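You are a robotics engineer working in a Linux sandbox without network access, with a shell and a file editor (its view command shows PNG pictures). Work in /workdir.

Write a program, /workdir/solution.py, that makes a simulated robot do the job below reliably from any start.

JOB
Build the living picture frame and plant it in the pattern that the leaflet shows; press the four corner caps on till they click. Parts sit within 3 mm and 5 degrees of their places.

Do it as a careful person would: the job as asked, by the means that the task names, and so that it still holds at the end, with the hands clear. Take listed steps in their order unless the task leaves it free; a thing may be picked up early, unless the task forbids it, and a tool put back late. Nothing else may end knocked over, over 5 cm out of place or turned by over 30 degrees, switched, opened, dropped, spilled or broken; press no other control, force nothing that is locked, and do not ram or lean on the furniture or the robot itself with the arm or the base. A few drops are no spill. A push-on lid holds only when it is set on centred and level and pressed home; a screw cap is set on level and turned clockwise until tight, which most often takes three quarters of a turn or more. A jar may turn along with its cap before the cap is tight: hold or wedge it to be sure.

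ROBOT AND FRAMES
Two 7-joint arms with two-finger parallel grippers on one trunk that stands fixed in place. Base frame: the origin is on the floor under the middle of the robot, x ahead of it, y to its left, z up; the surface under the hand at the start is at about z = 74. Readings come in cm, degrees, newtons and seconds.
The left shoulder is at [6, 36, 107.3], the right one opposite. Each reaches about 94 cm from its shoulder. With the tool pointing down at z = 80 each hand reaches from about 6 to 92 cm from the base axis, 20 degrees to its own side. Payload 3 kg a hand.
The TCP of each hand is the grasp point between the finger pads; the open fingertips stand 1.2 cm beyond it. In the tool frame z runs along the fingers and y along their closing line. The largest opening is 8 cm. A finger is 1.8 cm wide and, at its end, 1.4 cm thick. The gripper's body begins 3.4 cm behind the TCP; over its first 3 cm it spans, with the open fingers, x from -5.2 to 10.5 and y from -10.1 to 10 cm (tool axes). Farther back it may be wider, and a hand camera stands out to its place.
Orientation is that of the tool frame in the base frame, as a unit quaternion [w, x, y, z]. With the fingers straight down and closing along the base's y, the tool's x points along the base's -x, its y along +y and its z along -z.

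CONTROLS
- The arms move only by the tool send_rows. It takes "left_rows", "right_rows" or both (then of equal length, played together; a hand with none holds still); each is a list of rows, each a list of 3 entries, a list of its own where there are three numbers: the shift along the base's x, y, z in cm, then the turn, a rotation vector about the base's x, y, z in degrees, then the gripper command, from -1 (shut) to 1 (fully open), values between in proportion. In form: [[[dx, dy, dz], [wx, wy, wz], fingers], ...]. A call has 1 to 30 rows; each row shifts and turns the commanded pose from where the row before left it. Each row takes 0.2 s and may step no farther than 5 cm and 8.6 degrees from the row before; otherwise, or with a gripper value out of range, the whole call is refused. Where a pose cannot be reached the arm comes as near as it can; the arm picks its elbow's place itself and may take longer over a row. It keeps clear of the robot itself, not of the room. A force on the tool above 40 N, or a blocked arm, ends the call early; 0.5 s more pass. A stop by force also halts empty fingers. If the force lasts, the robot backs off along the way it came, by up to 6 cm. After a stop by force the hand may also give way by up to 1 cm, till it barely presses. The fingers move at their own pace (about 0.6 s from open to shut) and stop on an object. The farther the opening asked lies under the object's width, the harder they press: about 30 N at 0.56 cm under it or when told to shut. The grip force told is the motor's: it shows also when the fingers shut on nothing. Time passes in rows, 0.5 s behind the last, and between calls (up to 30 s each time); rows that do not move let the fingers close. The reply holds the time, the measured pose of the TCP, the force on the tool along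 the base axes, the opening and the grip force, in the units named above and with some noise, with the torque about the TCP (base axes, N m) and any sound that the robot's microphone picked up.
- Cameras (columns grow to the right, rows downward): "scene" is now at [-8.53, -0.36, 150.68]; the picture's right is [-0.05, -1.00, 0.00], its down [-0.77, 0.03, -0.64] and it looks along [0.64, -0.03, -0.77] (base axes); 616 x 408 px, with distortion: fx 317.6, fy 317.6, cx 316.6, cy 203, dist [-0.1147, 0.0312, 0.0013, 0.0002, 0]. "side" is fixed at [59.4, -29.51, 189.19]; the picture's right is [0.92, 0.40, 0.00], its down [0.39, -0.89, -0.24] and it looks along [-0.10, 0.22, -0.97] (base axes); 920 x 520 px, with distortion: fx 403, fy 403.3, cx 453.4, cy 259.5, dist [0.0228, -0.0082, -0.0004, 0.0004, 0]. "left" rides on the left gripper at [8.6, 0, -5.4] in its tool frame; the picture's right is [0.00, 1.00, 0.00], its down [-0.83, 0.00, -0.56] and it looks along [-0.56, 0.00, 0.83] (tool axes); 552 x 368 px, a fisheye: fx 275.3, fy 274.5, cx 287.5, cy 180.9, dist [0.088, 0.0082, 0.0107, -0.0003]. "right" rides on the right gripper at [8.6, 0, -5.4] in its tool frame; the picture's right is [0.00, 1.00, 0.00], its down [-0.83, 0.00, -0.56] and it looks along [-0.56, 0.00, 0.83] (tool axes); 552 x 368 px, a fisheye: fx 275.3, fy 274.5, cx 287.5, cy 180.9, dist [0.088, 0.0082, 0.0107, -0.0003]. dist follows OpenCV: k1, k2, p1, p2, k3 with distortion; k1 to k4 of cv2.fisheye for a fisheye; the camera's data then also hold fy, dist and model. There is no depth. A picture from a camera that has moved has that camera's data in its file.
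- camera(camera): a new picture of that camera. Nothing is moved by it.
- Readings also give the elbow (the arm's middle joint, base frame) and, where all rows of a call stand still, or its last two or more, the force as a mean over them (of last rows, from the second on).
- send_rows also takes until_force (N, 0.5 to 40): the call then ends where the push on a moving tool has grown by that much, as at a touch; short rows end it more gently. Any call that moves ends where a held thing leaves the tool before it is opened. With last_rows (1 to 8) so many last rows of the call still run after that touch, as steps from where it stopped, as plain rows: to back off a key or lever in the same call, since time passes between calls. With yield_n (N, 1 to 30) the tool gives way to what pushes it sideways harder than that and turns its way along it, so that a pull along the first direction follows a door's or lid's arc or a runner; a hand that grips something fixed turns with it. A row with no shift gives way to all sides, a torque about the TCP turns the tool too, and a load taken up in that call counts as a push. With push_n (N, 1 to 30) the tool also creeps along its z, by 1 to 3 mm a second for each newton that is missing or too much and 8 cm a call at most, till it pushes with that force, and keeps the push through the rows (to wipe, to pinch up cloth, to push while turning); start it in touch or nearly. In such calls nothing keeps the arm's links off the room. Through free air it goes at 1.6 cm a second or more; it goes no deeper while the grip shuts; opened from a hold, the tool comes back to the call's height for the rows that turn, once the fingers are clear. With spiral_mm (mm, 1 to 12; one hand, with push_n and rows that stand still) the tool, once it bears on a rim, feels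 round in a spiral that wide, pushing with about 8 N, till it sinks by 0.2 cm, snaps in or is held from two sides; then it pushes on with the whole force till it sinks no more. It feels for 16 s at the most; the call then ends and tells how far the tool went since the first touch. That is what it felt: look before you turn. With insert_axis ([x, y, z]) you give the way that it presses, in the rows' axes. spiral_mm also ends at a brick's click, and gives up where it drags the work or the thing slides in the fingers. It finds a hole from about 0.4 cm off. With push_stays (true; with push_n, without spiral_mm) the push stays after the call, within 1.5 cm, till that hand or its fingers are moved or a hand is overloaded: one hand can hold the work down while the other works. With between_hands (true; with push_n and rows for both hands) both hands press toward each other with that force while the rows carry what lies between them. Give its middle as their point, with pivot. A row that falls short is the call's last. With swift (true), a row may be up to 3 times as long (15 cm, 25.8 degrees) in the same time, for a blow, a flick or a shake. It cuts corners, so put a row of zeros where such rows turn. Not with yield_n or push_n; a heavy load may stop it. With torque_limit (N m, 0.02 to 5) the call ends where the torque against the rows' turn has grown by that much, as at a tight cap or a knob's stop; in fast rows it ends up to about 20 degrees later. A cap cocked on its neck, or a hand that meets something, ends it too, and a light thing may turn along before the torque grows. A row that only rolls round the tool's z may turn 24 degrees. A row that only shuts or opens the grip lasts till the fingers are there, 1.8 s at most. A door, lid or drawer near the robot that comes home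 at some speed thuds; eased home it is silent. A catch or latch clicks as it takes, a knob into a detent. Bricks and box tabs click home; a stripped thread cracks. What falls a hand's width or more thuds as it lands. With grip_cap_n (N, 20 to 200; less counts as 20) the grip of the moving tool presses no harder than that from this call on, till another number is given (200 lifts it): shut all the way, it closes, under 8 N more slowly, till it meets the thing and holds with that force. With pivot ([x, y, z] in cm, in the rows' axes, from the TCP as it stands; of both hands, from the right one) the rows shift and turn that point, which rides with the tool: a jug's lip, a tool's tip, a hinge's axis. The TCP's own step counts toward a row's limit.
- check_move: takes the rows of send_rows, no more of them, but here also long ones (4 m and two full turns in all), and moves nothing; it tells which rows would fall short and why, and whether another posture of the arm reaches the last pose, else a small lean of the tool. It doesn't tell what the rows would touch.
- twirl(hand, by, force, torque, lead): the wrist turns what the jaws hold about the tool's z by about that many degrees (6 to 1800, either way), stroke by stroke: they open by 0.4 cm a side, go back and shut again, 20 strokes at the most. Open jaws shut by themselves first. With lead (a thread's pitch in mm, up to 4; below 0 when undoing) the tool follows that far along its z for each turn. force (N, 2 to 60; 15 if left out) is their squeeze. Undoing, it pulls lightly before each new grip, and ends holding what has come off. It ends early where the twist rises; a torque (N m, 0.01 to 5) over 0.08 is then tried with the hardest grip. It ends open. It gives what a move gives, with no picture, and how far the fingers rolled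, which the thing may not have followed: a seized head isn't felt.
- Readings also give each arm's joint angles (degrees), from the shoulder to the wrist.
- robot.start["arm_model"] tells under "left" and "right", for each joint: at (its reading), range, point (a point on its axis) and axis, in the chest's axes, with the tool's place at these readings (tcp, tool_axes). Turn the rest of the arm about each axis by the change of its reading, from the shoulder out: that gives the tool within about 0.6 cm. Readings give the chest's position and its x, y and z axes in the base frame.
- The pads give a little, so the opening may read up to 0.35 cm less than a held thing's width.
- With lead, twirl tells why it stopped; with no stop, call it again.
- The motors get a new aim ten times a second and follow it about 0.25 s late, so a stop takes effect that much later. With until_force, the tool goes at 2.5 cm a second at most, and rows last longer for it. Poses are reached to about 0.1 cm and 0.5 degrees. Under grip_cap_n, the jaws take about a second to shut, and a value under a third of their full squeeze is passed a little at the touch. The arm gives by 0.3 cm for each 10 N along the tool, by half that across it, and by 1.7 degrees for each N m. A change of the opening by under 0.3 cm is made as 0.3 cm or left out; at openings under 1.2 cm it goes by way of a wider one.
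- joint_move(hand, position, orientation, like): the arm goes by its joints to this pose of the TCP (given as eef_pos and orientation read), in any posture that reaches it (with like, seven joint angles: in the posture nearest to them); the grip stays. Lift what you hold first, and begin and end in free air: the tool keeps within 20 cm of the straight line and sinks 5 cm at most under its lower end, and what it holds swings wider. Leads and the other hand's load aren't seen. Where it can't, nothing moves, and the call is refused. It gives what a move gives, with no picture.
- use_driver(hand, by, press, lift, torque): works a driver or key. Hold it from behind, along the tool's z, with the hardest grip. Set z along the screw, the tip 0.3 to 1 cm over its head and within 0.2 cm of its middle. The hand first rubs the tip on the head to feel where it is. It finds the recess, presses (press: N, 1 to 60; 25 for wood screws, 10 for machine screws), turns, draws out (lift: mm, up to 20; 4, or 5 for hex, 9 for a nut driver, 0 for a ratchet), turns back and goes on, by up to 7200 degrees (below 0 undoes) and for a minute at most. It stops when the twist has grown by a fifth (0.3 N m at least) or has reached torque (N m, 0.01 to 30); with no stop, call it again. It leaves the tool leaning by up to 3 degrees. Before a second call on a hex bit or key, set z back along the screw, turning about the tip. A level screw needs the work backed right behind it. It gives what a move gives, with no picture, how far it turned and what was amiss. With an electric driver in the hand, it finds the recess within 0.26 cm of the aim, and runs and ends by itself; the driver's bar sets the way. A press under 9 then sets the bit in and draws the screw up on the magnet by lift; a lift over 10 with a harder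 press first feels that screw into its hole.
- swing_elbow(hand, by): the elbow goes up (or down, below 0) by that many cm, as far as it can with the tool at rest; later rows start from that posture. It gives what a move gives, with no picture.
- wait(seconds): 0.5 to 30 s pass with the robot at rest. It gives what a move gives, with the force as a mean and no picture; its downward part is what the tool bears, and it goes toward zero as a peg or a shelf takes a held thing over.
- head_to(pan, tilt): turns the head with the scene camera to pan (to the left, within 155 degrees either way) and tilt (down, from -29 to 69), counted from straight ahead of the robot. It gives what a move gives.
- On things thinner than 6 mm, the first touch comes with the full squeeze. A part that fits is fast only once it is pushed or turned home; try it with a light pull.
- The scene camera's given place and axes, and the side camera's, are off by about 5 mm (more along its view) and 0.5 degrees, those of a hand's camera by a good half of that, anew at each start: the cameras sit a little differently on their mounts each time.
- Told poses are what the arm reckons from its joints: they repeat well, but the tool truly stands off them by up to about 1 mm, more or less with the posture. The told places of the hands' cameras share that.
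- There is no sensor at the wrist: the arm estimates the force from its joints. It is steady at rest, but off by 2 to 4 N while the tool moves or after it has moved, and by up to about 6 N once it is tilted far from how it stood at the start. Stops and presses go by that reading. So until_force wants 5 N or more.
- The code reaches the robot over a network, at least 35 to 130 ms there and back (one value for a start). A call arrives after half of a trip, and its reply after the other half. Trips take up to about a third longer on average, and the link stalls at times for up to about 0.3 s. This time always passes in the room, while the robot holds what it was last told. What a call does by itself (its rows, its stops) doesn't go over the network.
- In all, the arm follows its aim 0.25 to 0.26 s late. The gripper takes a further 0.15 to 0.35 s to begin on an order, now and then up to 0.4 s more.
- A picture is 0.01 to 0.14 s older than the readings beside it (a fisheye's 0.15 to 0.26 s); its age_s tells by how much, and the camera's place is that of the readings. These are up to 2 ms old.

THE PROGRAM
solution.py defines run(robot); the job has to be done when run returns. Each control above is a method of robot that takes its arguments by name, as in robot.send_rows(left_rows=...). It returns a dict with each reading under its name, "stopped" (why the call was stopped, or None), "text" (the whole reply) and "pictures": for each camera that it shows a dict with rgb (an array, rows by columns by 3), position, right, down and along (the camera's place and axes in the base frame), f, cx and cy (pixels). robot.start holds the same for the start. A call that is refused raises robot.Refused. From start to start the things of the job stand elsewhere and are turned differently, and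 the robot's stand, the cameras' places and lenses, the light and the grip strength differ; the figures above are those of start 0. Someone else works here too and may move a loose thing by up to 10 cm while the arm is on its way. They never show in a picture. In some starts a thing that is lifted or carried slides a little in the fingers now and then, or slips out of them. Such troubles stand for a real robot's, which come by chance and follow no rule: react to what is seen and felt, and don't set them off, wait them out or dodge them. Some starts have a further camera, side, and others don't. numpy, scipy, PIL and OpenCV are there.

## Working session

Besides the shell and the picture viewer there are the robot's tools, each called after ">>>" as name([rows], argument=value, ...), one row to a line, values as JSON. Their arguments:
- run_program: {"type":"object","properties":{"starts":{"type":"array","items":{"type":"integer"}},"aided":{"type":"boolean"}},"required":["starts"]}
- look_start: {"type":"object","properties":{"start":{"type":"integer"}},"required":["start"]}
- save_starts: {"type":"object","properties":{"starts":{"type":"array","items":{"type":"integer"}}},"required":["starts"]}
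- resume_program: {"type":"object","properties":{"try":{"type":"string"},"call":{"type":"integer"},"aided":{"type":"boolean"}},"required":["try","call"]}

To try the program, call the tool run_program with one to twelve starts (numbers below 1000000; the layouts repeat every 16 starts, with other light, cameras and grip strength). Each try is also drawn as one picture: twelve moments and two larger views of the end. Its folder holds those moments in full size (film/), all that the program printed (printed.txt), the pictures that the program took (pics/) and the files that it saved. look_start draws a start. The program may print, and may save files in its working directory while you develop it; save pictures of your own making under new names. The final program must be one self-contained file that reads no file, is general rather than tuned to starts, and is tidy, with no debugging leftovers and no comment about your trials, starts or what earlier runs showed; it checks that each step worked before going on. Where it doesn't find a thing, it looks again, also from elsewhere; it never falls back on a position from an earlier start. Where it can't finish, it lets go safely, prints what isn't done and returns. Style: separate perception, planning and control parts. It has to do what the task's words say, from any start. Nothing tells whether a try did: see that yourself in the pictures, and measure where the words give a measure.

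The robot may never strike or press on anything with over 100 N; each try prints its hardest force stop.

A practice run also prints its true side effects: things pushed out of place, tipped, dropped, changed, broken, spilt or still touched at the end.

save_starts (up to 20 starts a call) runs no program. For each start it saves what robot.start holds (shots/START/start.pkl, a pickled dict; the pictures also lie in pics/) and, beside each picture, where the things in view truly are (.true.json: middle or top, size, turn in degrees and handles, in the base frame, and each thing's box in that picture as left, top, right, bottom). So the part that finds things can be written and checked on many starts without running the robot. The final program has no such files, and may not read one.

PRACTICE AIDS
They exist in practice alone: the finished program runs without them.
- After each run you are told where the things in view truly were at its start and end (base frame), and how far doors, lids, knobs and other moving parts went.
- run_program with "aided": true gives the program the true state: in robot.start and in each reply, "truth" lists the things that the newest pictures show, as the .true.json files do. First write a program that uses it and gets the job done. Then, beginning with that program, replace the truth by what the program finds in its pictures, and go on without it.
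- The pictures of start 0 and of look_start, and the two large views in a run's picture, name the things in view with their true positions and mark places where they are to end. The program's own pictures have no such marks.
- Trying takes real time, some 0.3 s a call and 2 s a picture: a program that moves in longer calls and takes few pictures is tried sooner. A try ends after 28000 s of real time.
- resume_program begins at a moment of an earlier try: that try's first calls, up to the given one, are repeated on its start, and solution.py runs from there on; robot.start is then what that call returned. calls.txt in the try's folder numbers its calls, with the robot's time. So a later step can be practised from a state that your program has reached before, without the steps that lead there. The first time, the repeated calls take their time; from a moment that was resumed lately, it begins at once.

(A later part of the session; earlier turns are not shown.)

```bash
cd /workdir; cat src/60_plan.py
```

```text
# ======================================================================
# Planning
# ======================================================================

HOVER = 6.5             # how far the open hand stays back from a part for the last look
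CARRY_LEVEL = 6.8       # of a carried part's lowest point, over the board
PLUG_DROPS = (2.5, 2.9, 3.3)  # the fingers fit neither into a cell nor between plants: a plug is let go from here
LEAST_GAP = 0.1
HANDS_APART = 1.0
PRESSES_PER_SLOT = 3


def tool_attitude(yaw, pitch=0.0):
    return turn(Z, yaw) @ turn(Y, pitch) @ POINTING_DOWN


def drawn_back(poses, length=HOVER):
    return poses @ shift(0, 0, -length)


class Reach:
    """What one arm can do, by a simple model in which its elbow stands over the line from shoulder to wrist."""
    UPPER_ARM, FOREARM, WRIST_OFFSET, HAND = 32.7, 39.3, 8.8, 20.7

    def __init__(self, shoulder):
        self.shoulder, self.side = np.asarray(shoulder, float), np.sign(shoulder[1])
        self.setbacks = []      # tool poses that did not work out

    def yaw_and_roll(self, poses):
        """The tool's yaw, counted so that the arm can follow it, and the roll that it asks of the wrist."""
        out = drawn_back(poses, self.HAND)[..., :3, 3] - self.shoulder
        bearing = np.degrees(np.arctan2(out[..., 1], out[..., 0]))
        axes = poses @ POINTING_DOWN.T
        yaw = np.degrees(np.arctan2(axes[..., 1, 0] - axes[..., 0, 1], axes[..., 0, 0] + axes[..., 1, 1]))
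        roll = (yaw - bearing + 45 * self.side + 180) % 360 - 180 - 45 * self.side
        return bearing + roll, roll

    def posture(self, poses):
        """How far the wrist is from the shoulder, how steeply the upper arm rises, and how far the wrist bends down."""
        out, axis = drawn_back(poses, self.HAND)[..., :3, 3] - self.shoulder, poses[..., :3, 2]
        wrist = out - self.WRIST_OFFSET * unit(out - axis * (out * axis).sum(-1, keepdims=True))
        stretch, slope = np.linalg.norm(wrist, axis=-1), 90 - angle_between(wrist, Z)
        at_shoulder, at_wrist = (np.degrees(np.arccos(np.clip((a * a + stretch ** 2 - b * b) / (2 * a * stretch), -1, 1)))
                                 for a, b in itertools.permutations((self.UPPER_ARM, self.FOREARM)))
        dip = np.degrees(np.arctan2(-axis[..., 2], (axis * unit(wrist * (1, 1, 0))).sum(-1)))
        return stretch, slope + at_shoulder, dip + slope - at_wrist - 12

    def strain(self, poses):
        """A cost for each tool pose, endless where the arm cannot take it or its elbow would swing out behind."""
        stretch, rise, bend = self.posture(poses)
        roll, tilt = self.yaw_and_roll(poses)[1], angle_between(poses[..., :3, 2], -Z)
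        twist = np.abs(roll + 45 * self.side)
        excesses = ((stretch - np.clip(stretch, 28, 65)) / 3.5, roll / 140, tilt / 25, np.maximum(twist - 120, 0) / 20,
                    np.maximum(rise - 88, 0) / 6, np.minimum(bend - 8, 0) / 12)
        cost = np.square(excesses).sum(0)
        for setback in self.setbacks:
            cost += 2 * np.exp(-np.square((poses - setback)[..., :3, :] / (0.4, 0.4, 0.4, 2.0)).sum((-2, -1)))
        possible = (stretch > 23.5) & (stretch < 70.8) & (twist < 152) & (tilt < 56) & (rise < 104) & (bend > -25)
        return np.where(possible, cost, np.inf)

    def sweep(self, waypoints):
        """Closely spaced poses along straight lines through the waypoints."""
        yaws = self.yaw_and_roll(np.array(waypoints))[0]
        states = np.array([np.r_[pose[:3, 3], rotation_vector(pose @ inverse(tool_attitude(yaw))), yaw]
                           for pose, yaw in zip(waypoints, yaws)])
        dense = [states[:1]]
        for start, end in zip(states, states[1:]):
            count = int(max(np.linalg.norm((end - start)[:3]), np.linalg.norm((end - start)[3:]) / 3)) + 1
            dense.append(np.linspace(start, end, count + 1)[1:])
        dense = np.concatenate(dense)
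        return small_motion(dense[:, :6]) @ tool_attitude(dense[:, 6])


def find_route(reach, start, goal, body, obstacles, inner_x):
    """A free path for the hand and its load: straight, over the top, or round by the robot's side."""
    top = max(start[2, 3], goal[2, 3])
    for rise, inward in [(None, False), *itertools.product((0, 3, 7), (False, True)), (14, True), (22, False)]:
        via = [] if rise is None else [raised(pose, top + rise - pose[2, 3]) for pose in (start, goal)]
        if inward:
            via[1:1] = [shift(min(inner_x - pose[0, 3], 0), 0, 0) @ pose for pose in via]
        path = reach.sweep([start, *via, goal])
        gaps = body.clearance(obstacles, path, 2.5)
        wanted = np.ones(len(path))     # the gap, which may be less near either end and straight over it
        for end in (0, -1):
            away = path[:, :3, 3] - path[end, :3, 3]
            wanted = np.min([wanted, gaps[end] - 0.15 + np.linalg.norm(away, axis=1) / 4,
                             LEAST_GAP + np.linalg.norm(away[:, :2], axis=1) / 4], axis=0)
        strain = reach.strain(path)
        if (gaps >= wanted).all() and (np.isfinite(strain).all() or not np.isfinite(strain[0])):
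            return path
    return None


def carrying_pose(arm, tool, level):
    """The pose over this one at which the load clears everything, even if it should slide and tip in the fingers."""
    corners = arm.load.kind.solid.corners().reshape(-1, 3)
    held = carry(inverse(arm.grasp), corners)
    sag = min(0.7 + 0.4 * np.abs(held[:, 0]).max(), 6.0)
    poses = [raised(tool, level + CARRY_LEVEL + room - carry(tool, held)[:, 2].min()) for room in (sag, sag / 2, 0)]
    return min(poses, key=lambda pose: max(arm.reach.strain(pose), 6))


def showing_pose(arm, tool, things):
    """A pose near this one at which the hand's camera has the bare mat behind the near end of a held slat."""
    held = carry(inverse(arm.grasp), arm.load.kind.edges[:, 0])
    end = held[held[:, 0] > held[:, 0].max() - 2.2]
    marks = np.concatenate([end + X * slide for slide in (-1, 1)])
    eye, options = CAMERA_MOUNT[:3, 3], []
    for ahead, aside in itertools.product(range(0, 13, 2), (0, -3, 3)):
        pose = shift((ahead * tool[:3, 0] + aside * tool[:3, 1]) * (1, 1, 0)) @ tool
        busy = things.hide(carry(pose, eye), carry(pose, eye + 40 * unit(marks - eye))).mean()
        options.append((6 * busy + 0.05 * (ahead + abs(aside)) + 0.5 * max(arm.reach.strain(pose), 4), pose))
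    return min(options, key=lambda option: option[0])[1]


def vantage(reach, target, span, yaw, pitch, obstacles):
    """A tool pose whose camera looks at the target from about this direction and distance, or None."""
    for extra, turned, lowered in sorted(itertools.product((0, 4, 9), (1, 0.6, 0.2), (0, 10, 20, 30, 40)),
                                         key=lambda change: 2 * change[0] + 50 * (1 - change[1]) + change[2]):
        camera = make_pose((tool_attitude(yaw * turned, pitch - lowered) @ CAMERA_MOUNT)[:3, :3], target)
        pose = drawn_back(camera, span + extra) @ inverse(CAMERA_MOUNT)
        if reach.strain(pose) < 7 and hand_boxes(8.0).clearance(obstacles, pose[None])[0] > 1.5:
            return pose
    return None


@dataclass(eq=False)
class Grips:
    """The ways to hold a part across one of its widths: tool poses in its frame, and what speaks against each."""
    width: float
    tools: np.ndarray
    costs: np.ndarray


@cache
def grips_of(kind):
    closings = [[Y]] if kind is PLUG else [[Y], [Z, -Z]]
    return [grips_across(kind, axes) for axes in closings]


def grips_across(kind, closings):
    width = 2 * kind.half @ np.abs(closings[0])
    count = int((kind.half[0] - 0.9) / 0.7)
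    offsets = 0.7 * np.arange(-count, count + 1) if kind.is_slat else np.arange(-2, 3) * 0.3 * kind.half[0] ** 0.5
    tools, costs = [], []
    for closing, lean, (rank, bite) in itertools.product(closings, range(0, 360, 10), enumerate(kind.bites)):
        approach = carry(turn(closing, lean), X)
        if abs(approach[0]) > (0.7 if kind.is_slat else 0.0 if closing[2] else 1.0) + 1e-6:
            continue
        surface = np.min(kind.half / np.maximum(np.abs(approach), 1e-6))
        axes = np.array([np.cross(closing, approach), closing, approach]).T
        sideways, reluctance = (X, 0.2) if kind.is_slat else (axes[:, 0], 4.0)
        for offset in offsets:
            tools.append(make_pose(axes, offset * sideways + approach * (bite - FINGERTIP - surface)))
            costs.append(0.5 * rank + reluctance * offset ** 2 / kind.half[0])
    tools, costs = np.array(tools), np.array(costs)
    pads = [plane_grid(shift(0, side * (width / 2 - 0.3), 0.3) @ turn(X, 90), 0.8, 0.8, 0.2).reshape(-1, 3)
            for side in (-1, 1)]
    contact = np.min([(kind.bearing or kind.body).contain(carry(tools, pad).reshape(-1, 3)).reshape(len(tools), -1).mean(1)
                      for pad in pads], axis=0)
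    near_end = carry(inverse(tools), kind.body.corners().reshape(-1, 3))[..., 0].max(1)
    costs += 1.0 - contact / contact.max() + 4.0 * (near_end > 8.35) + 0.4 * (kind.is_slat & (near_end < 5))
    keep = (contact > 0.3 * contact.max()) & ((PALM + CAMERA_BODY).clearance(kind.solid, tools) > 0.15)
    return Grips(width, tools[keep], costs[keep])


def shoulder_grips():
    """Ways to lift a cap that barely shows over the mat's edge, with the lowest corner of the pads."""
    leans = np.arange(-40, 41, 5)
    heights = MAT_THICKNESS + LEAST_GAP + 0.04 + 0.15 * np.abs(np.sin(np.radians(leans))) - CAP.half[2]
    tools = [shift(0, 0, height) @ tool_attitude(0, lean) @ shift(0.75 * np.sign(lean), 0, -FINGERTIP)
             for lean, height in zip(leans, heights)]
    return Grips(2 * CAP.half[1], np.array(tools), np.full(len(tools), 5.0))


@dataclass(eq=False)
class Leg:
    """One hand's share in moving a part: how it holds the part, and where it takes it."""
    arm: "Arm"
    grasp: np.ndarray
    width: float
    opening: float
    goal: np.ndarray
    cost: float
    skew: float = 0.0

    def tool_at(self, part):
        return part.pose @ turn(X, self.skew) @ self.grasp


def release_opening(kind, width):
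    return width + (0.3 if kind is PLUG else 0.9)


def rate_grips(reach, grips, poses, opening, obstacles):
    """For each pose of a part and each grip, what it costs to have the hand there and to come and go."""
    tools = poses[:, None] @ grips.tools
    stages = (tools, drawn_back(tools), raised(tools, HOVER))
    costs, downward = np.full(tools.shape[:2], np.inf), tools[..., 2, 2] < -0.5
    costs[downward] = np.max([reach.strain(stage[downward]) for stage in stages], axis=0)
    near, hand = obstacles.near(poses[:, :3, 3].mean(0), 45), hand_boxes(opening)
    for stage in stages:
        fit = np.isfinite(costs)
        gaps = hand.clearance(near, stage[fit], 1.0)
        costs[fit] += np.where(gaps > LEAST_GAP, 0.25 / (np.abs(gaps) + 0.15) - 0.25 / 1.15, np.inf)
    return costs


def pick_options(arm, part, grips, obstacles):
    """For each grip: the cost of taking the part so, the twin of its pose that is meant, and the opening.

    A slat at the end of the arm's reach is taken askew; the closing fingers then tip it a little.
    """
    kind = part.kind
    ways = [(0, 2.2, 0.0), (0, 1.3, 0.4), (0, 0.7, 1.2)]
    if kind.is_slat and np.linalg.norm((part.place - arm.reach.shoulder)[:2]) > 76:
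        ways += [(skew, 3.0, abs(skew) / 6) for skew in (-20, -14, -8, 8, 14, 20)]
    skews, margins, _ = np.array(ways).T
    eyes = (drawn_back((part.pose @ kind.twins)[:, None] @ grips.tools) @ CAMERA_MOUNT)[..., :3, 3]
    near, marks = obstacles.near(part.place, 20), carry(part.pose, rectangle(*0.7 * kind.half[:2], 0))
    unseen = sum(near.hide(mark, eyes.reshape(-1, 3)) for mark in marks).reshape(eyes.shape[:2])
    costs = np.concatenate([rate_grips(arm.reach, grips, part.pose @ turn(X, skew) @ kind.twins,
                                       grips.width + margin, obstacles) + extra + unseen for skew, margin, extra in ways])
    way, twin = np.divmod(costs.argmin(0), kind.symmetry)
    return costs.min(0) + grips.costs, kind.twins[twin], grips.width + margins[way], skews[way]


def place_options(arm, kind, grips, goals, obstacles):
    """For each grip: the cost of setting the part down so, and the goal that suits it."""
    poses, extras = map(np.array, zip(*goals))
    costs = rate_grips(arm.reach, grips, poses, release_opening(kind, grips.width), obstacles) + extras[:, None]
    return costs.min(0), poses[costs.argmin(0)]


def plan_direct(arms, part, goals, obstacles, makeshifts=()):
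    """The best single leg that takes a part to one of the goals, each a pose with a cost; or None."""
    legs = []
    for arm, grips in itertools.product(arms, [*grips_of(part.kind), *makeshifts]):
        taking, twins, openings, skews = pick_options(arm, part, grips, obstacles)
        if np.isfinite(taking).any():
            placing, poses = place_options(arm, part.kind, grips, goals, obstacles)
            best = (taking + placing).argmin()
            crossing = np.maximum(-arm.reach.side * part.place[1], 0) / 6
            legs.append(Leg(arm, twins[best] @ grips.tools[best], grips.width, openings[best],
                            poses[best] @ inverse(twins[best]), (taking + placing)[best] + crossing, skews[best]))
    return min((leg for leg in legs if np.isfinite(leg.cost)), key=lambda leg: leg.cost, default=None)


def plan_handover(arms, part, goals, obstacles, meeting):
    """Two legs that roll a slat over by passing it from hand to hand at the meeting point; or None."""
    kind, plans = part.kind, []
    for (giver, taker), (given, taken) in itertools.product((arms, arms[::-1]), itertools.permutations(grips_of(kind))):
        taking, twins, openings, skews = pick_options(giver, part, given, obstacles)
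        placing, poses = place_options(taker, kind, taken, goals, obstacles)
        if not (np.isfinite(taking).any() and np.isfinite(placing).any()):
            continue
        opening = taken.width + 2.2
        for yaw, roll in itertools.product(range(0, 360, 45), (45, 135, 225, 315)):
            middle = shift(meeting) @ turn(Z, yaw) @ turn(X, roll)
            costs = []
            for arm, grips, cost in ((giver, given, taking), (taker, taken, placing + taken.costs)):
                tools = middle @ grips.tools
                own_side = drawn_back(tools, Reach.HAND)[:, 1, 3] * arm.reach.side > 4
                costs.append(cost + np.where(own_side, arm.reach.strain(tools), np.inf))
            seconds = np.flatnonzero(np.isfinite(costs[1]))
            for first in np.argsort(costs[0])[:min(25, np.isfinite(costs[0]).sum()) * bool(len(seconds))]:
                other = hand_boxes(given.width + 2.2).moved(given.tools[first])
                gaps = hand_boxes(opening).clearance(other, taken.tools[seconds], 3.0)
                totals = costs[0][first] + costs[1][seconds] + np.where(gaps > HANDS_APART, 3.0 - gaps, np.inf)
                second, twin = seconds[totals.argmin()], twins[first]
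                plans.append([Leg(giver, twin @ given.tools[first], given.width, openings[first],
                                  middle @ inverse(twin), totals.min(), skews[first]),
                              Leg(taker, twin @ taken.tools[second], taken.width, opening,
                                  poses[second] @ inverse(twin), 0.0)])
    return min((legs for legs in plans if np.isfinite(legs[0].cost)), key=lambda legs: legs[0].cost, default=None)


def slot_goals(slot, board):
    drops = PLUG_DROPS if slot.kind is PLUG else (0.0,)
    return [(raised(board @ slot.pose @ twin, drop), 0.6 * rank)
            for rank, drop in enumerate(drops) for twin in slot.kind.twins]


def free_spots(scene, part):
    """Poses of the part upright on free places of the mat, roomy ones near the board and the robot first."""
    bench, kind, obstacles = scene.bench, part.kind, scene.obstacles(part)
    x0, x1, y0, y1 = np.add(bench.mat, (5, -5, 6, -6))
    spots = np.array([bench.site @ shift(x, y, kind.half[2] - BOARD_THICKNESS) @ turn(Z, yaw)
                      for x in np.arange(x0, x1, 2.0) for y in np.arange(y0, y1, 2.0)
                      for yaw in ((0, 90) if kind.is_slat else (0,))])
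    x, y = (kind.half[0] + 1.5, 4.2) if kind.is_slat else (kind.half[0] + 2.5, kind.half[0] + 2.5)
    room = Boxes([shift(0, 0, 2.5)], [(x, y, 2.2 + kind.half[2])])
    ends = carry(inverse(bench.site) @ spots, np.array([X, -X]) * kind.half[0])[..., 0]
    spots = spots[(room.clearance(obstacles, spots, 0.5) > 0) & (ends.min(1) > bench.mat[0] + 1)]
    cramped = sum(room.grown((margin, margin, 0)).clearance(obstacles, spots, 0.5) < 0 for margin in (2, 4, 6, 8))
    local = carry(inverse(bench.site), spots[:, :3, 3])
    costs = np.hypot(local[:, 0] + 8, 0.5 * local[:, 1]) + 0.2 * np.abs(spots[:, 1, 3] - part.place[1])
    costs += cramped * (5.0 if kind is CAP else 1.0)
    chosen = []
    for spot in spots[np.argsort(costs)]:
        if len(chosen) < 8 and all(distance(spot, other) > 6 for other in chosen):
            chosen.append(spot)
    return chosen


def resting_goals(bench, part, spot):
    """Ways to leave a part on a spot so that it ends upright, or at least nearer to that."""
    kind = part.kind
    if kind.is_slat:
        rolls = (90, -90) if part.tilt > 135 else (0,)
        attitudes = [(twin @ turn(X, roll), 0.0) for twin in kind.twins for roll in rolls]
    else:
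        tilts = (90, 100, 110, 120) if part.tilt > 135 else (0, 10, 20, 30) if part.tilt > 30 else (0,)
        attitudes = [(turn(Z, yaw) @ turn(Y, side * tilt), 0.8 * rank)
                     for yaw in range(0, 360, 45) for rank, tilt in enumerate(tilts) for side in (-1, 1)]
    return [(grounded(bench, kind, spot @ attitude), cost) for attitude, cost in attitudes]


def shifting_goals(bench, part, spot):
    """Ways to leave a part on a spot with the same side up; flat if the hand can manage that."""
    goals = []
    for pose, cost in ((laid_flat(bench, part.kind, part.pose), 0.0), (part.pose, 3.0)):
        turned = turned_in_place(make_pose(pose[:3, :3], spot[:3, 3]), turn(Z, np.arange(0, 360, 15)))
        goals += [(goal, cost) for goal in grounded(bench, part.kind, turned)
                  if not part.kind.is_slat or abs(unit(goal[:2, 0]) @ spot[:2, 0]) > 0.99]
    return goals


def with_twins(kind, goals):
    """The goals, each in the two of its like attitudes in which the fingers close most nearly level."""
    return [(twin, cost) for goal, cost in goals for twin in sorted(goal @ kind.twins, key=lambda pose: abs(pose[2, 1]))[:2]]


@dataclass(eq=False)
class Transfer:
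    """How a part is to be moved: into a slot, or without one to a better place or attitude."""
    part: Part
    legs: list
    slot: Slot = None


@dataclass(eq=False)
class Press:
    """How a part that stands in the mouth of its slot is to be pushed home with the shut fingertips."""
    part: Part
    arm: "Arm"
    tool: np.ndarray
    depth: float
    slot: Slot


def plan_straight_in(scene, arms, pairs):
    for slot in dict.fromkeys(slot for slot, _ in pairs):
        plans = [Transfer(part, [leg], slot) for own, part in pairs if own is slot and part.tilt < 45
                 and (leg := plan_direct(arms, part, slot_goals(slot, scene.bench.board), scene.obstacles(part)))]
        if plans:
            return min(plans, key=lambda plan: plan.legs[0].cost)
    return None


def plan_by_stages(scene, arms, slot, part):
    """The first move for a part that one hand cannot take into its slot in one go; or None."""
    bench = scene.bench
    meeting = (np.clip(bench.board[0, 3] - 8, 50, 57), 0.0, bench.level + 20)
    goals, obstacles = slot_goals(slot, bench.board), scene.obstacles(part)
    rolled = part.kind.is_slat and part.tilt > 45
    if rolled and (legs := plan_handover(arms, part, goals, obstacles, meeting)):
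        return Transfer(part, legs, slot)
    spots = (spot for spot in free_spots(scene, part) if plan_direct(arms, Part(part.kind, spot), goals, obstacles))
    for spot in itertools.islice(spots, 3):
        resting = resting_goals(bench, part, spot)
        if rolled and (legs := plan_handover(arms, part, resting, obstacles, meeting)):
            return Transfer(part, legs)
        if not rolled and (leg := plan_direct(arms, part, resting, obstacles)):
            return Transfer(part, [leg])
    return None


def plan_shift(scene, arms, part):
    """A move that takes a part, as it lies, to a free spot; or None."""
    makeshifts = [shoulder_grips()] if part.kind is CAP else []
    for spot in [spot for spot in free_spots(scene, part) if distance(spot, part.pose) > 3][:4]:
        goals = with_twins(part.kind, shifting_goals(scene.bench, part, spot))
        if leg := plan_direct(arms, part, goals, scene.obstacles(part), makeshifts):
            return Transfer(part, [leg])
    return None


def plan_press(scene, arms, slot, part):
    """A push on the highest place of a part's top, if the part stands in the mouth of this slot; or None."""
    seat = scene.bench.board @ slot.pose
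    offset, turned = (part.pose - seat)[:3, 3], slot.misfit(scene.bench.board, part.pose)[1]
    if np.linalg.norm(offset[:2]) > (1.2 if part.kind is PLUG else 0.5) or offset[2] > part.kind.entry - 0.5 \
            or turned > (15 if part.kind.is_slat else 30) or slot.presses >= PRESSES_PER_SLOT:
        return None
    x, y, z = part.kind.half
    spots = rectangle(x - 0.4, y - 0.4, z) if part.kind is PLUG else rectangle(max(x - 2.5, 0), 0, z)
    point = max(carry(part.pose, spots), key=lambda spot: spot[2])
    poses = np.array([drawn_back(shift(point) @ tool_attitude(yaw, pitch), FINGERTIP + 0.016 * abs(pitch))
                      for yaw in range(-90, 91, 15) for pitch in (0, -10, -20, -30)])
    gaps = hand_boxes(0.0).clearance(scene.obstacles(part), raised(poses, 0.4), 1.0)
    costs = np.array([arm.reach.strain(raised(poses, 4)) + arm.reach.strain(poses) for arm in arms])
    costs += np.where(gaps > LEAST_GAP, 1.0 - gaps, np.inf)
    arm, pose = np.unravel_index(costs.argmin(), costs.shape)
    return Press(part, arms[arm], poses[pose], point[2] - seat[2, 3] - z, slot) if np.isfinite(costs.min()) else None


def lies_in_the_way(scene, part):
    """Whether a loose part rests on the board, on the frame or on a part that is wanted now."""
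    loose = scene.loose
    beneath = boxes_of(other for other in scene.parts if other is not part
                       and (other not in loose or any(slot.takes(other) for slot in scene.open_slots)))
    beneath += BOARD.solid.moved(scene.bench.board)
    return part.kind.body.clearance(beneath, raised(part.pose, -0.8)[None])[0] < -0.4


def candidate_plans(scene, arms):
    """What could be done next, the most pressing first; None stands for what cannot be done."""
    for slot in scene.open_slots:
        parts = [slot.part] if slot.part else filter(slot.takes, scene.loose)
        yield from (plan_press(scene, arms, slot, part) for part in parts)
    in_the_way = sorted((part for part in scene.loose if lies_in_the_way(scene, part)), key=lambda part: -part.place[2])
    for parts in [[part] for part in in_the_way] + [scene.loose]:
        pairs = [(slot, part) for slot in scene.open_slots for part in parts if not slot.part and slot.takes(part)]
        yield plan_straight_in(scene, arms, pairs)
        first_slots = {part: slot for slot, part in reversed(pairs)}
        yield from (plan_by_stages(scene, arms, slot, part) for part, slot in first_slots.items())
        yield from (plan_shift(scene, arms, part) for part in (parts if len(parts) == 1 else first_slots))


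def plan_next(scene, arms):
    return next(filter(None, candidate_plans(scene, arms)), None)


def lay_down_goals(scene, arm):
    """Where the hand could leave the part that it holds, the best first: on free spots, or else right under it."""
    part, hand = arm.load, hand_boxes(arm.width + 0.9)
    options = [goal for spot in free_spots(scene, part) for goal in shifting_goals(scene.bench, part, spot)]
    goals, costs = map(np.array, zip(*options, (grounded(scene.bench, part.kind, part.pose), 20.0)))
    gaps = hand.clearance(scene.obstacles(part), goals @ arm.grasp, 0.5)
    return goals[np.argsort(costs + arm.reach.strain(goals @ arm.grasp) - 20 * gaps)[:12]]
```

```bash
cd /workdir; cat src/70_control.py src/75_skills.py
```

```text
# ======================================================================
# Control: one arm
# ======================================================================

STRIDE, SWIVEL = 3.2, 7.5   # the longest shift and turn of a row in free air
TOUCH, FIRM = 8.0, 25.0     # newtons
PRESS_STEP = 0.22
GENTLE_GRIP, FULL_GRIP = 20, 200
USUAL_POSTURE = [10, -5, 0, 135, 0, 55, 10]


class Mishap(Exception):
    """A step did not go as planned. It names the place that is worth a new look, and a part that got lost."""

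    def __init__(self, message, place=None, lost=None):
        super().__init__(message)
        self.place, self.lost = place, lost


class Stranger(Mishap):
    """Something that is not on the list of parts lies where the hand is to go."""


def steps_between(poses):
    return np.c_[np.diff(poses[:, :3, 3], axis=0), rotation_vector(poses[1:] @ inverse(poses[:-1]))]


def pace_out(path, stride):
    """The shifts and turns of rows that follow the path, with a soft start and a soft end."""
    steps = steps_between(path)
    effort = np.maximum(np.linalg.norm(steps[:, :3], axis=1) / stride, np.linalg.norm(steps[:, 3:], axis=1) / SWIVEL)
    spent = np.r_[0, np.cumsum(effort + 1e-9)]
    for count in itertools.count(1):
        speeds = np.minimum(0.4 * np.minimum(np.arange(count) + 1, np.arange(count, 0, -1)), 1)
        if speeds.sum() >= spent[-1]:
            break
    marks = np.interp(np.r_[0, np.cumsum(speeds)] * spent[-1] / speeds.sum(), spent, np.arange(len(path)))
    index = np.minimum(marks.astype(int), len(steps) - 1)
    rest = small_motion(steps[index] * (marks - index)[:, None])
    return steps_between(make_pose(rest[:, :3, :3] @ path[index, :3, :3], path[index, :3, 3] + rest[:, :3, 3]))


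def part_way(start, end, share):
    step = inverse(start) @ end
    return start @ small_motion(share * np.r_[step[:3, 3], rotation_vector(step)])


def between_pads(kind, pose):
    """Where closing fingers leave a part that had this pose in the tool's frame: centred and square to them."""
    poses = pose @ kind.twins
    axes = np.concatenate([poses[:, :3, :3], -poses[:, :3, :3]]).transpose(0, 2, 1).reshape(-1, 3)
    pose = turned_in_place(pose, swing(axes[axes[:, 1].argmax()], Y))
    return shift(0, -pose[1, 3], 0) @ pose


class Arm:
    """An arm with its gripper and its camera, and the part that it holds."""

    def __init__(self, robot, name):
        self.robot, self.name = robot, name
        self.reach = Reach(np.add(robot.start["arm_model"][name]["point"][1], robot.start["chest position"]))
        self.eye = Eye()
        self.bias = np.zeros(3)          # where this arm reckons the board to be, less where the scene has it
        self.load, self.grasp, self.held_width = None, np.eye(4), 0.0
        self.heard = ""
        self.read(robot.start)
        self.opening = self.width

    @property
    def body(self):
        """The hand and its load, in the tool's frame."""
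        load = self.load.kind.solid.moved(inverse(self.grasp)) if self.load else Boxes()
        return hand_boxes(max(self.width, self.opening)) + load

    def rise_over(self, goal):
        """How far the held part stands over this pose."""
        return (self.load.pose - goal)[2, 3]

    def read(self, reply):
        attitude = Rotation.from_quat(np.roll(reply[f"{self.name}_orientation"], -1)).as_matrix()
        self.pose = make_pose(attitude, reply[f"{self.name}_eef_pos"])
        self.width, self.force = reply[f"{self.name}_grip_width"], np.array(reply[f"{self.name}_ft_force"])
        self.winding = abs(reply[f"{self.name}_joint angles"][2])
        self.stopped = reply.get("stopped") or ""
        self.heard += " ".join(line for line in reply.get("text", "").splitlines() if "heard" in line)
        if part := self.load:
            part.pose = self.pose @ inverse(self.grasp)
            if self.width < self.held_width - 0.5 or "left the tool" in self.stopped:
                self.load = None
                raise Mishap(f"the {part.kind.name} slipped out of the fingers", part.place, part)

    def send(self, steps, **options):
        grip = float(np.clip(self.opening / 4 - 1, -1, 1))
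        rows = [[step[:3], step[3:], grip] for step in np.asarray(steps, float).tolist()]
        for first in range(0, len(rows), 30):
            self.read(self.robot.send_rows(**{f"{self.name}_rows": rows[first:first + 30]}, **options))
            if self.stopped:
                break

    def follow(self, path, stride=STRIDE):
        self.send(pace_out(path, stride))
        if not self.stopped and distance(self.pose, path[-1]) > 0.4:
            self.send(pace_out(np.array([self.pose, path[-1]]), stride))
        if self.stopped or distance(self.pose, path[-1]) > 1.0:
            self.reach.setbacks.append(path[-1])
            raise Mishap(f"the {self.name} arm did not get through: {self.stopped or 'it fell short'}")

    def go(self, goal, stride=STRIDE):
        self.follow(np.array([self.pose, goal]), stride)

    def raise_elbow(self):
        with suppress(self.robot.Refused):
            self.read(self.robot.swing_elbow(hand=self.name, by=20))

    def unwind(self, goal):
        """Goes to the goal by the joints, into the arm's usual posture."""
        orientation = np.roll(Rotation.from_matrix(goal[:3, :3]).as_quat(), 1).tolist()
        with suppress(self.robot.Refused):
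            self.read(self.robot.joint_move(hand=self.name, position=goal[:3, 3].tolist(), orientation=orientation,
                                            like=USUAL_POSTURE))

    def feel(self, goal, force=TOUCH, stride=0.3):
        """Moves towards the goal until something pushes back this hard; tells whether something did."""
        self.send(pace_out(np.array([self.pose, goal]), stride), until_force=force)
        return bool(self.stopped)

    def feel_for_way(self):
        """Bears down lightly and feels round in a small spiral until what the hand holds sinks in."""
        self.send(np.zeros((4, 6)), push_n=10, spiral_mm=2.5, insert_axis=[0, 0, -1])

    def bear_down(self, force):
        """Presses down until something snaps home or this force is reached, and eases off again."""
        steps, self.stopped = 0, ""
        while "snap" not in self.heard and not self.stopped and steps < 12 and self.force[2] < force:
            self.send([(0, 0, -PRESS_STEP, 0, 0, 0)])
            steps += 1
        if steps > 1 and not self.stopped:
            self.send([(0, 0, (steps - 1) * PRESS_STEP, 0, 0, 0)])

    def settle(self):
        for _ in range(4):
            before = self.pose
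            self.read(self.robot.wait(seconds=0.6))
            if distance(before, self.pose) < 0.05:
                break

    def look(self):
        self.settle()
        picture = self.robot.camera(camera=self.name)["pictures"][self.name]
        return View(picture, self.eye, self.pose[:3, 3], self.width)

    def set_opening(self, opening, **options):
        self.opening = opening
        self.send(np.zeros((1, 6)), **options)

    def take_hold(self, part, width):
        """Shuts the fingers on a part and checks its width."""
        self.set_opening(0.0, grip_cap_n=GENTLE_GRIP if part.kind is PLUG else FULL_GRIP)
        self.settle()
        if not -0.4 < self.width - width < 0.3:
            raise Mishap(f"the fingers did not close on the {part.kind.name}", part.place, part)
        self.load, self.held_width = part, self.width
        self.grasp = inverse(between_pads(part.kind, inverse(self.pose) @ part.pose))

    def let_go(self, opening):
        self.load = None
        self.set_opening(opening)
# ======================================================================
# Control: what the two hands can do
# ======================================================================

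NUDGES = np.array([(0, 0, 0), (0, 0, 0), (0.07, 0.07, 0), (-0.07, -0.07, 0)])   # the aims tried for a tight fit
# The last steps down to a slot: their heights, and the share of the arm's error that each takes out.
APPROACH = ((1.5, 1), (1.1, 1), (0.7, 1 / 2), (0.35, 1 / 3))


class Hands:
    """Moves both arms about the scene: to look, to pick parts up and to put them in."""

    def __init__(self, arms, scene):
        self.arms, self.scene, self.bench = arms, scene, scene.bench

    def other(self, arm):
        return self.arms[arm is self.arms[0]]

    def nearest(self, point):
        return min(self.arms, key=lambda arm: np.linalg.norm(arm.reach.shoulder - point))

    def board_for(self, arm):
        return shift(arm.bias) @ self.bench.board

    def follow_board(self, arm, view, unsure):
        """Corrects the board's pose from a close picture; tells whether the board is still about there."""
        board = self.scene.board_in([view], self.board_for(arm), unsure.grown(0.6))
        if board is not None:
            self.scene.move_board(shift(-arm.bias) @ board)
        return board is not None

    def surroundings(self, arm):
        other = self.other(arm)
        return self.scene.obstacles(arm.load) + self.bench.clutter + other.body.moved(other.pose)

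    def route(self, arm, goal):
        return find_route(arm.reach, arm.pose, goal, arm.body, self.surroundings(arm), self.bench.site[0, 3] - 10)

    def travel(self, arm, goal, opening=None):
        if opening is not None:
            arm.opening = opening
        if (path := self.route(arm, goal)) is None:
            raise Mishap(f"there is no free way for the {arm.name} hand")
        if arm.winding > 22:
            arm.raise_elbow()
        arm.follow(path)

    def unwind(self, arm):
        """If an empty arm has wound its shoulder round, takes its hand into free air and straightens the arm there."""
        if arm.winding > 22:
            arm.raise_elbow()
        if arm.winding > 45 and not arm.load:
            free = shift(52, self.bench.site[1, 3] + 24 * arm.reach.side, self.bench.level + 25) @ POINTING_DOWN
            with suppress(Mishap):
                self.travel(arm, free)
            if arm.winding > 45 and arm.pose[2, 3] > self.bench.level + 17:
                arm.unwind(free)

    def park(self, arm):
        home = shift(50, self.bench.site[1, 3] + 42 * arm.reach.side, self.bench.level + 22) @ POINTING_DOWN
        if distance(arm.pose, home) > 2:
            self.unwind(arm)
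            self.travel(arm, home)

    def make_ready(self, arm):
        self.park(self.other(arm))
        self.unwind(arm)

    def look_at(self, arm, target, span, yaw, pitch):
        """A picture of the target from about this distance and direction, as a list that is empty without one."""
        self.make_ready(arm)
        arm.opening = 8.0
        pose = vantage(arm.reach, target, span, yaw, pitch, self.surroundings(arm))
        if pose is None or (path := self.route(arm, pose)) is None:
            return []
        arm.follow(path)
        return [arm.look()]

    def look_around(self, arm, target, span, start=0):
        """Pictures of the target from four sides."""
        side = arm.reach.side
        directions = ((0, 25), (side * 75, 5), (0, -15), (side * -70, 5))
        return [view for yaw, pitch in directions for view in self.look_at(arm, target, span, yaw + start, pitch)]

    def touch_board(self, arm, board):
        """The height of the board's top, felt with the shut fingers."""
        contact = raised(board @ shift(-3.5, 0, 0) @ POINTING_DOWN, FINGERTIP)
        self.travel(arm, raised(contact, 8), 0.0)
        arm.go(raised(contact, 1.5))
        touched = arm.feel(raised(contact, -1.2), stride=0.2)
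        level = arm.pose[2, 3] - FINGERTIP
        arm.go(raised(contact, 8))
        return level if touched and abs(level - board[2, 3]) < 1.0 else None

    def back_off(self, arm, height=HOVER):
        """Takes the hand up, or back along its fingers if they are open and lean far."""
        tilted = not arm.load and angle_between(arm.pose[:3, 2], -Z) > 35
        arm.go(drawn_back(arm.pose, height) if tilted else raised(arm.pose, height), 1.6)

    # ---------------------------------------------------------------- taking a part

    def pick(self, leg, part, wary=True):
        arm, scene = leg.arm, self.scene
        self.travel(arm, drawn_back(leg.tool_at(part)), leg.opening)
        view, expected = arm.look(), part.pose
        if not scene.track(part, view):
            raise Mishap(f"the {part.kind.name} is no longer where it was", part.place, part)
        if wary and scene.stranger_near(part.place, view):
            raise Stranger(f"something new lies by the {part.kind.name}", part.place)
        tool = leg.tool_at(part)
        free = hand_boxes(leg.opening).clearance(scene.obstacles(part), tool[None])[0] > 0
        if not free or distance(expected, part.pose) > 0.5 or part.lean_to(expected) > 12:
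            raise Mishap(f"the {part.kind.name} lies otherwise than planned for")
        self.grasp(leg, part)
        self.lift_out(arm)
        self.lift_clear(arm)

    def grasp(self, leg, part):
        arm, tool = leg.arm, leg.tool_at(part)
        arm.go(drawn_back(tool, HOVER - 0.8))
        if arm.feel(drawn_back(tool, 0.6), stride=0.5) or arm.feel(tool) and distance(arm.pose, tool) > 0.25:
            raise Mishap(f"the fingers met something on their way to the {part.kind.name}", part.place)
        arm.take_hold(part, leg.width)

    def lift_out(self, arm):
        """Lifts the held part a little. If it is stuck in the frame and takes that along, it is put back and let go."""
        part, start = arm.load, arm.pose
        arm.go(raised(start, 1.8), 0.6)
        in_frame = part.kind.is_slat and self.bench.ground(part.place) == self.bench.level
        if in_frame and not self.follow_board(arm, arm.look(), part.boxes):
            arm.feel(start)
            arm.let_go(release_opening(part.kind, arm.width))
            raise Mishap(f"the {part.kind.name} is stuck in the frame", part.place, part)

    def lift_clear(self, arm):
        high = carrying_pose(arm, arm.pose, self.bench.level)
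        if (high - arm.pose)[2, 3] > 0.5:
            arm.go(high, 2.0)

    def check_load(self, arm):
        """Takes a picture and reads from it how the part sits in the fingers."""
        view = arm.look()
        self.scene.track_held(arm.load, view, self.scene.blockers(arm.load))
        arm.grasp = inverse(arm.load.pose) @ view.tool
        return view

    def hand_over(self, first, second, part):
        giver, taker = first.arm, second.arm
        self.travel(giver, first.goal @ giver.grasp)
        self.check_load(giver)
        self.travel(taker, drawn_back(second.tool_at(part)), second.opening)
        if not self.scene.track(part, taker.look(), hand_boxes(giver.width).moved(giver.pose)):
            raise Mishap(f"the {taker.name} hand cannot see the {part.kind.name} that it is to take")
        self.grasp(second, part)
        giver.let_go(first.opening)
        giver.go(drawn_back(giver.pose), 1.6)
        self.park(giver)

    # ---------------------------------------------------------------- putting a part down

    def hover_over(self, arm, goal):
        """Brings the load over its goal, and sees on the way how it sits in the fingers; gives the last picture."""
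        high = carrying_pose(arm, goal @ arm.grasp, self.bench.level)
        if arm.load.kind.is_slat:
            showing = showing_pose(arm, high, self.scene.things(arm.load))
            self.travel(arm, high if self.route(arm, showing) is None else showing)
            self.check_load(arm)
            lowest = arm.load.kind.solid.moved(goal).corners()[..., 2].min()
            high = raised(goal @ arm.grasp, self.bench.level + CARRY_LEVEL - lowest)
        self.travel(arm, high)
        return self.check_load(arm)

    def set_down(self, arm, goal):
        self.hover_over(arm, goal)
        arm.go(raised(goal @ arm.grasp, 2.5), 2.0)
        self.leave(arm, raised(goal @ arm.grasp, -0.4))

    def leave(self, arm, tool):
        """Lowers the load towards this pose of the tool until it rests on something, and lets go of it."""
        if arm.feel(tool):
            arm.go(raised(arm.pose, 0.3))
        arm.let_go(release_opening(arm.load.kind, arm.width))
        self.back_off(arm)

    def lay_down(self, arm):
        """Leaves the load on a free spot that the hand can get to, or else where it is."""
        self.park(self.other(arm))
        for goal in lay_down_goals(self.scene, arm):
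            if self.route(arm, carrying_pose(arm, goal @ arm.grasp, self.bench.level)) is not None:
                return self.set_down(arm, goal)
        self.leave(arm, raised(grounded(self.bench, arm.load.kind, arm.load.pose) @ arm.grasp, -0.4))

    def line_up(self, arm, slot, goal):
        """Brings the held part just over its way into the slot; turns its goal from the board's frame into the arm's."""
        if not self.follow_board(arm, self.hover_over(arm, self.board_for(arm) @ goal), arm.load.boxes):
            raise Mishap("the board is not where it was", self.bench.board[:3, 3])
        entry = slot.kind.entry + (slot.pose - goal)[2, 3]
        goal = self.board_for(arm) @ goal
        for height, gain in APPROACH:
            aim = raised(goal @ arm.grasp, entry + height)
            if arm.feel(part_way(raised(arm.pose, (aim - arm.pose)[2, 3]), aim, gain), stride=0.5):
                raise Mishap(f"something is in the way of the {slot}", goal[:3, 3])
        return goal

    def put_in(self, arm, slot, goal):
        part, width, slot.tried = arm.load, arm.held_width, True
        seat_it = {LONG_SIDE: self.seat_side, SHORT_SIDE: self.seat_side, CAP: self.seat_cap, PLUG: self.lower_plug,
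                   LONG_DIVIDER: self.seat_divider, SHORT_DIVIDER: self.seat_divider}[slot.kind]
        for nudge in NUDGES:
            aim = self.line_up(arm, slot, shift(nudge - PLAY * slot.outwards) @ goal)
            arm.heard = ""
            if seat_it(arm, slot, aim):
                break
            self.lift_out(arm)
            arm.go(raised(arm.pose, max(slot.kind.entry + 1 - arm.rise_over(aim), 0.3)), 0.6)
            self.lift_clear(arm)
        else:
            raise Mishap(f"the {slot} does not go in", aim[:3, 3])
        if slot.kind is CAP and "snap" in arm.heard:
            self.scene.seat(slot, part)
            slot.clicked = True
        arm.let_go(release_opening(slot.kind, width + 0.05))
        arm.settle()
        self.back_off(arm)
        if not slot.done:
            self.check_seat(arm, slot, part)

    def hangs_level(self, arm):
        """Whether a picture shows the held slat level; one that is caught by one end tips in the fingers."""
        seen = Part(arm.load.kind, arm.load.pose)
        self.scene.track_held(seen, arm.look(), self.scene.blockers(arm.load))
        return abs(seen.pose[2, 0]) * 2 * seen.kind.half[0] < 0.6

    def lower_into(self, arm, goal, height=-0.5, drift=np.zeros(3)):
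        """Lowers the held part to this height over its goal; tells whether it came to bear on a rim before."""
        caught = arm.feel(shift(drift + Z * (height - arm.rise_over(goal))) @ arm.pose)
        return caught and 0.3 < arm.rise_over(goal) < arm.load.kind.entry + 0.3 and "snap" not in arm.heard

    def seat_side(self, arm, slot, goal):
        """Threads a side on its pins and slides it down them. Once it is on, it is not pulled back: it might jam."""
        kind, outwards = slot.kind, self.bench.board[:3, :3] @ slot.outwards
        if self.lower_into(arm, goal, kind.entry - 0.3 - 0.04 * kind.half[0]) and self.hangs_level(arm):
            arm.feel_for_way()
        depth = kind.entry - arm.rise_over(goal)
        if depth < 0.25 or depth < 1.2 and not self.hangs_level(arm):
            return False
        arm.send([(*(PLAY + 0.06) * outwards, 0, 0, 0)])
        if self.lower_into(arm, goal, drift=0.08 * outwards) and self.hangs_level(arm):
            arm.feel_for_way()
        arm.go(raised(arm.pose, 0.15))
        return True

    def seat_divider(self, arm, slot, goal):
        """Lowers a divider between the sides, and lets it feel its way into the groove or the notch down there."""
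        if self.lower_into(arm, goal) and arm.rise_over(goal) < (0.7 if slot.kind is LONG_DIVIDER else 1.9):
            arm.feel_for_way()
        seated = arm.rise_over(goal) < 0.25
        if seated:
            arm.go(raised(arm.pose, 0.15))
        return seated

    def seat_cap(self, arm, slot, goal):
        if self.lower_into(arm, goal):
            arm.feel_for_way()
        on_pin = arm.rise_over(goal) < 0.45 or "snap" in arm.heard
        if on_pin:
            arm.bear_down(FIRM)
        return on_pin

    def lower_plug(self, arm, slot, goal):
        if arm.feel(raised(arm.pose, -arm.rise_over(goal))):
            arm.go(raised(arm.pose, 0.3))
        return arm.rise_over(goal) < 0.7

    def check_seat(self, arm, slot, part):
        """Looks whether a part sits in its slot, from other sides too if one picture leaves doubt."""
        views = [arm.look()]
        self.follow_board(arm, views[0], slot.kind.solid.moved(self.bench.board @ slot.pose))
        board = self.board_for(arm)
        for turned in (None, 60, -60):
            if turned:
                views += self.look_at(arm, raised(board @ slot.pose, 2)[:3, 3], 19, turned, 15)
            if self.scene.examine(slot, part, views, board):
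                return self.scene.seat(slot, part)
        raise Mishap(f"the {slot} does not sit in its place", part.place, part)

    def press(self, plan):
        """Sets the shut fingertips on a part and presses it down; tells whether they met it."""
        arm, tool, kind = plan.arm, plan.tool, plan.part.kind
        self.make_ready(arm)
        self.travel(arm, raised(tool, 4), 0.0)
        arm.heard = ""
        touched = arm.feel(raised(tool, -plan.depth - 0.8))
        if touched and kind.is_slat and (arm.pose - tool)[2, 3] + plan.depth > 0.3:
            arm.feel_for_way()
        if touched and kind is CAP:
            arm.bear_down(FIRM)
        arm.go(raised(tool, HOVER), 1.6)
        return touched
```

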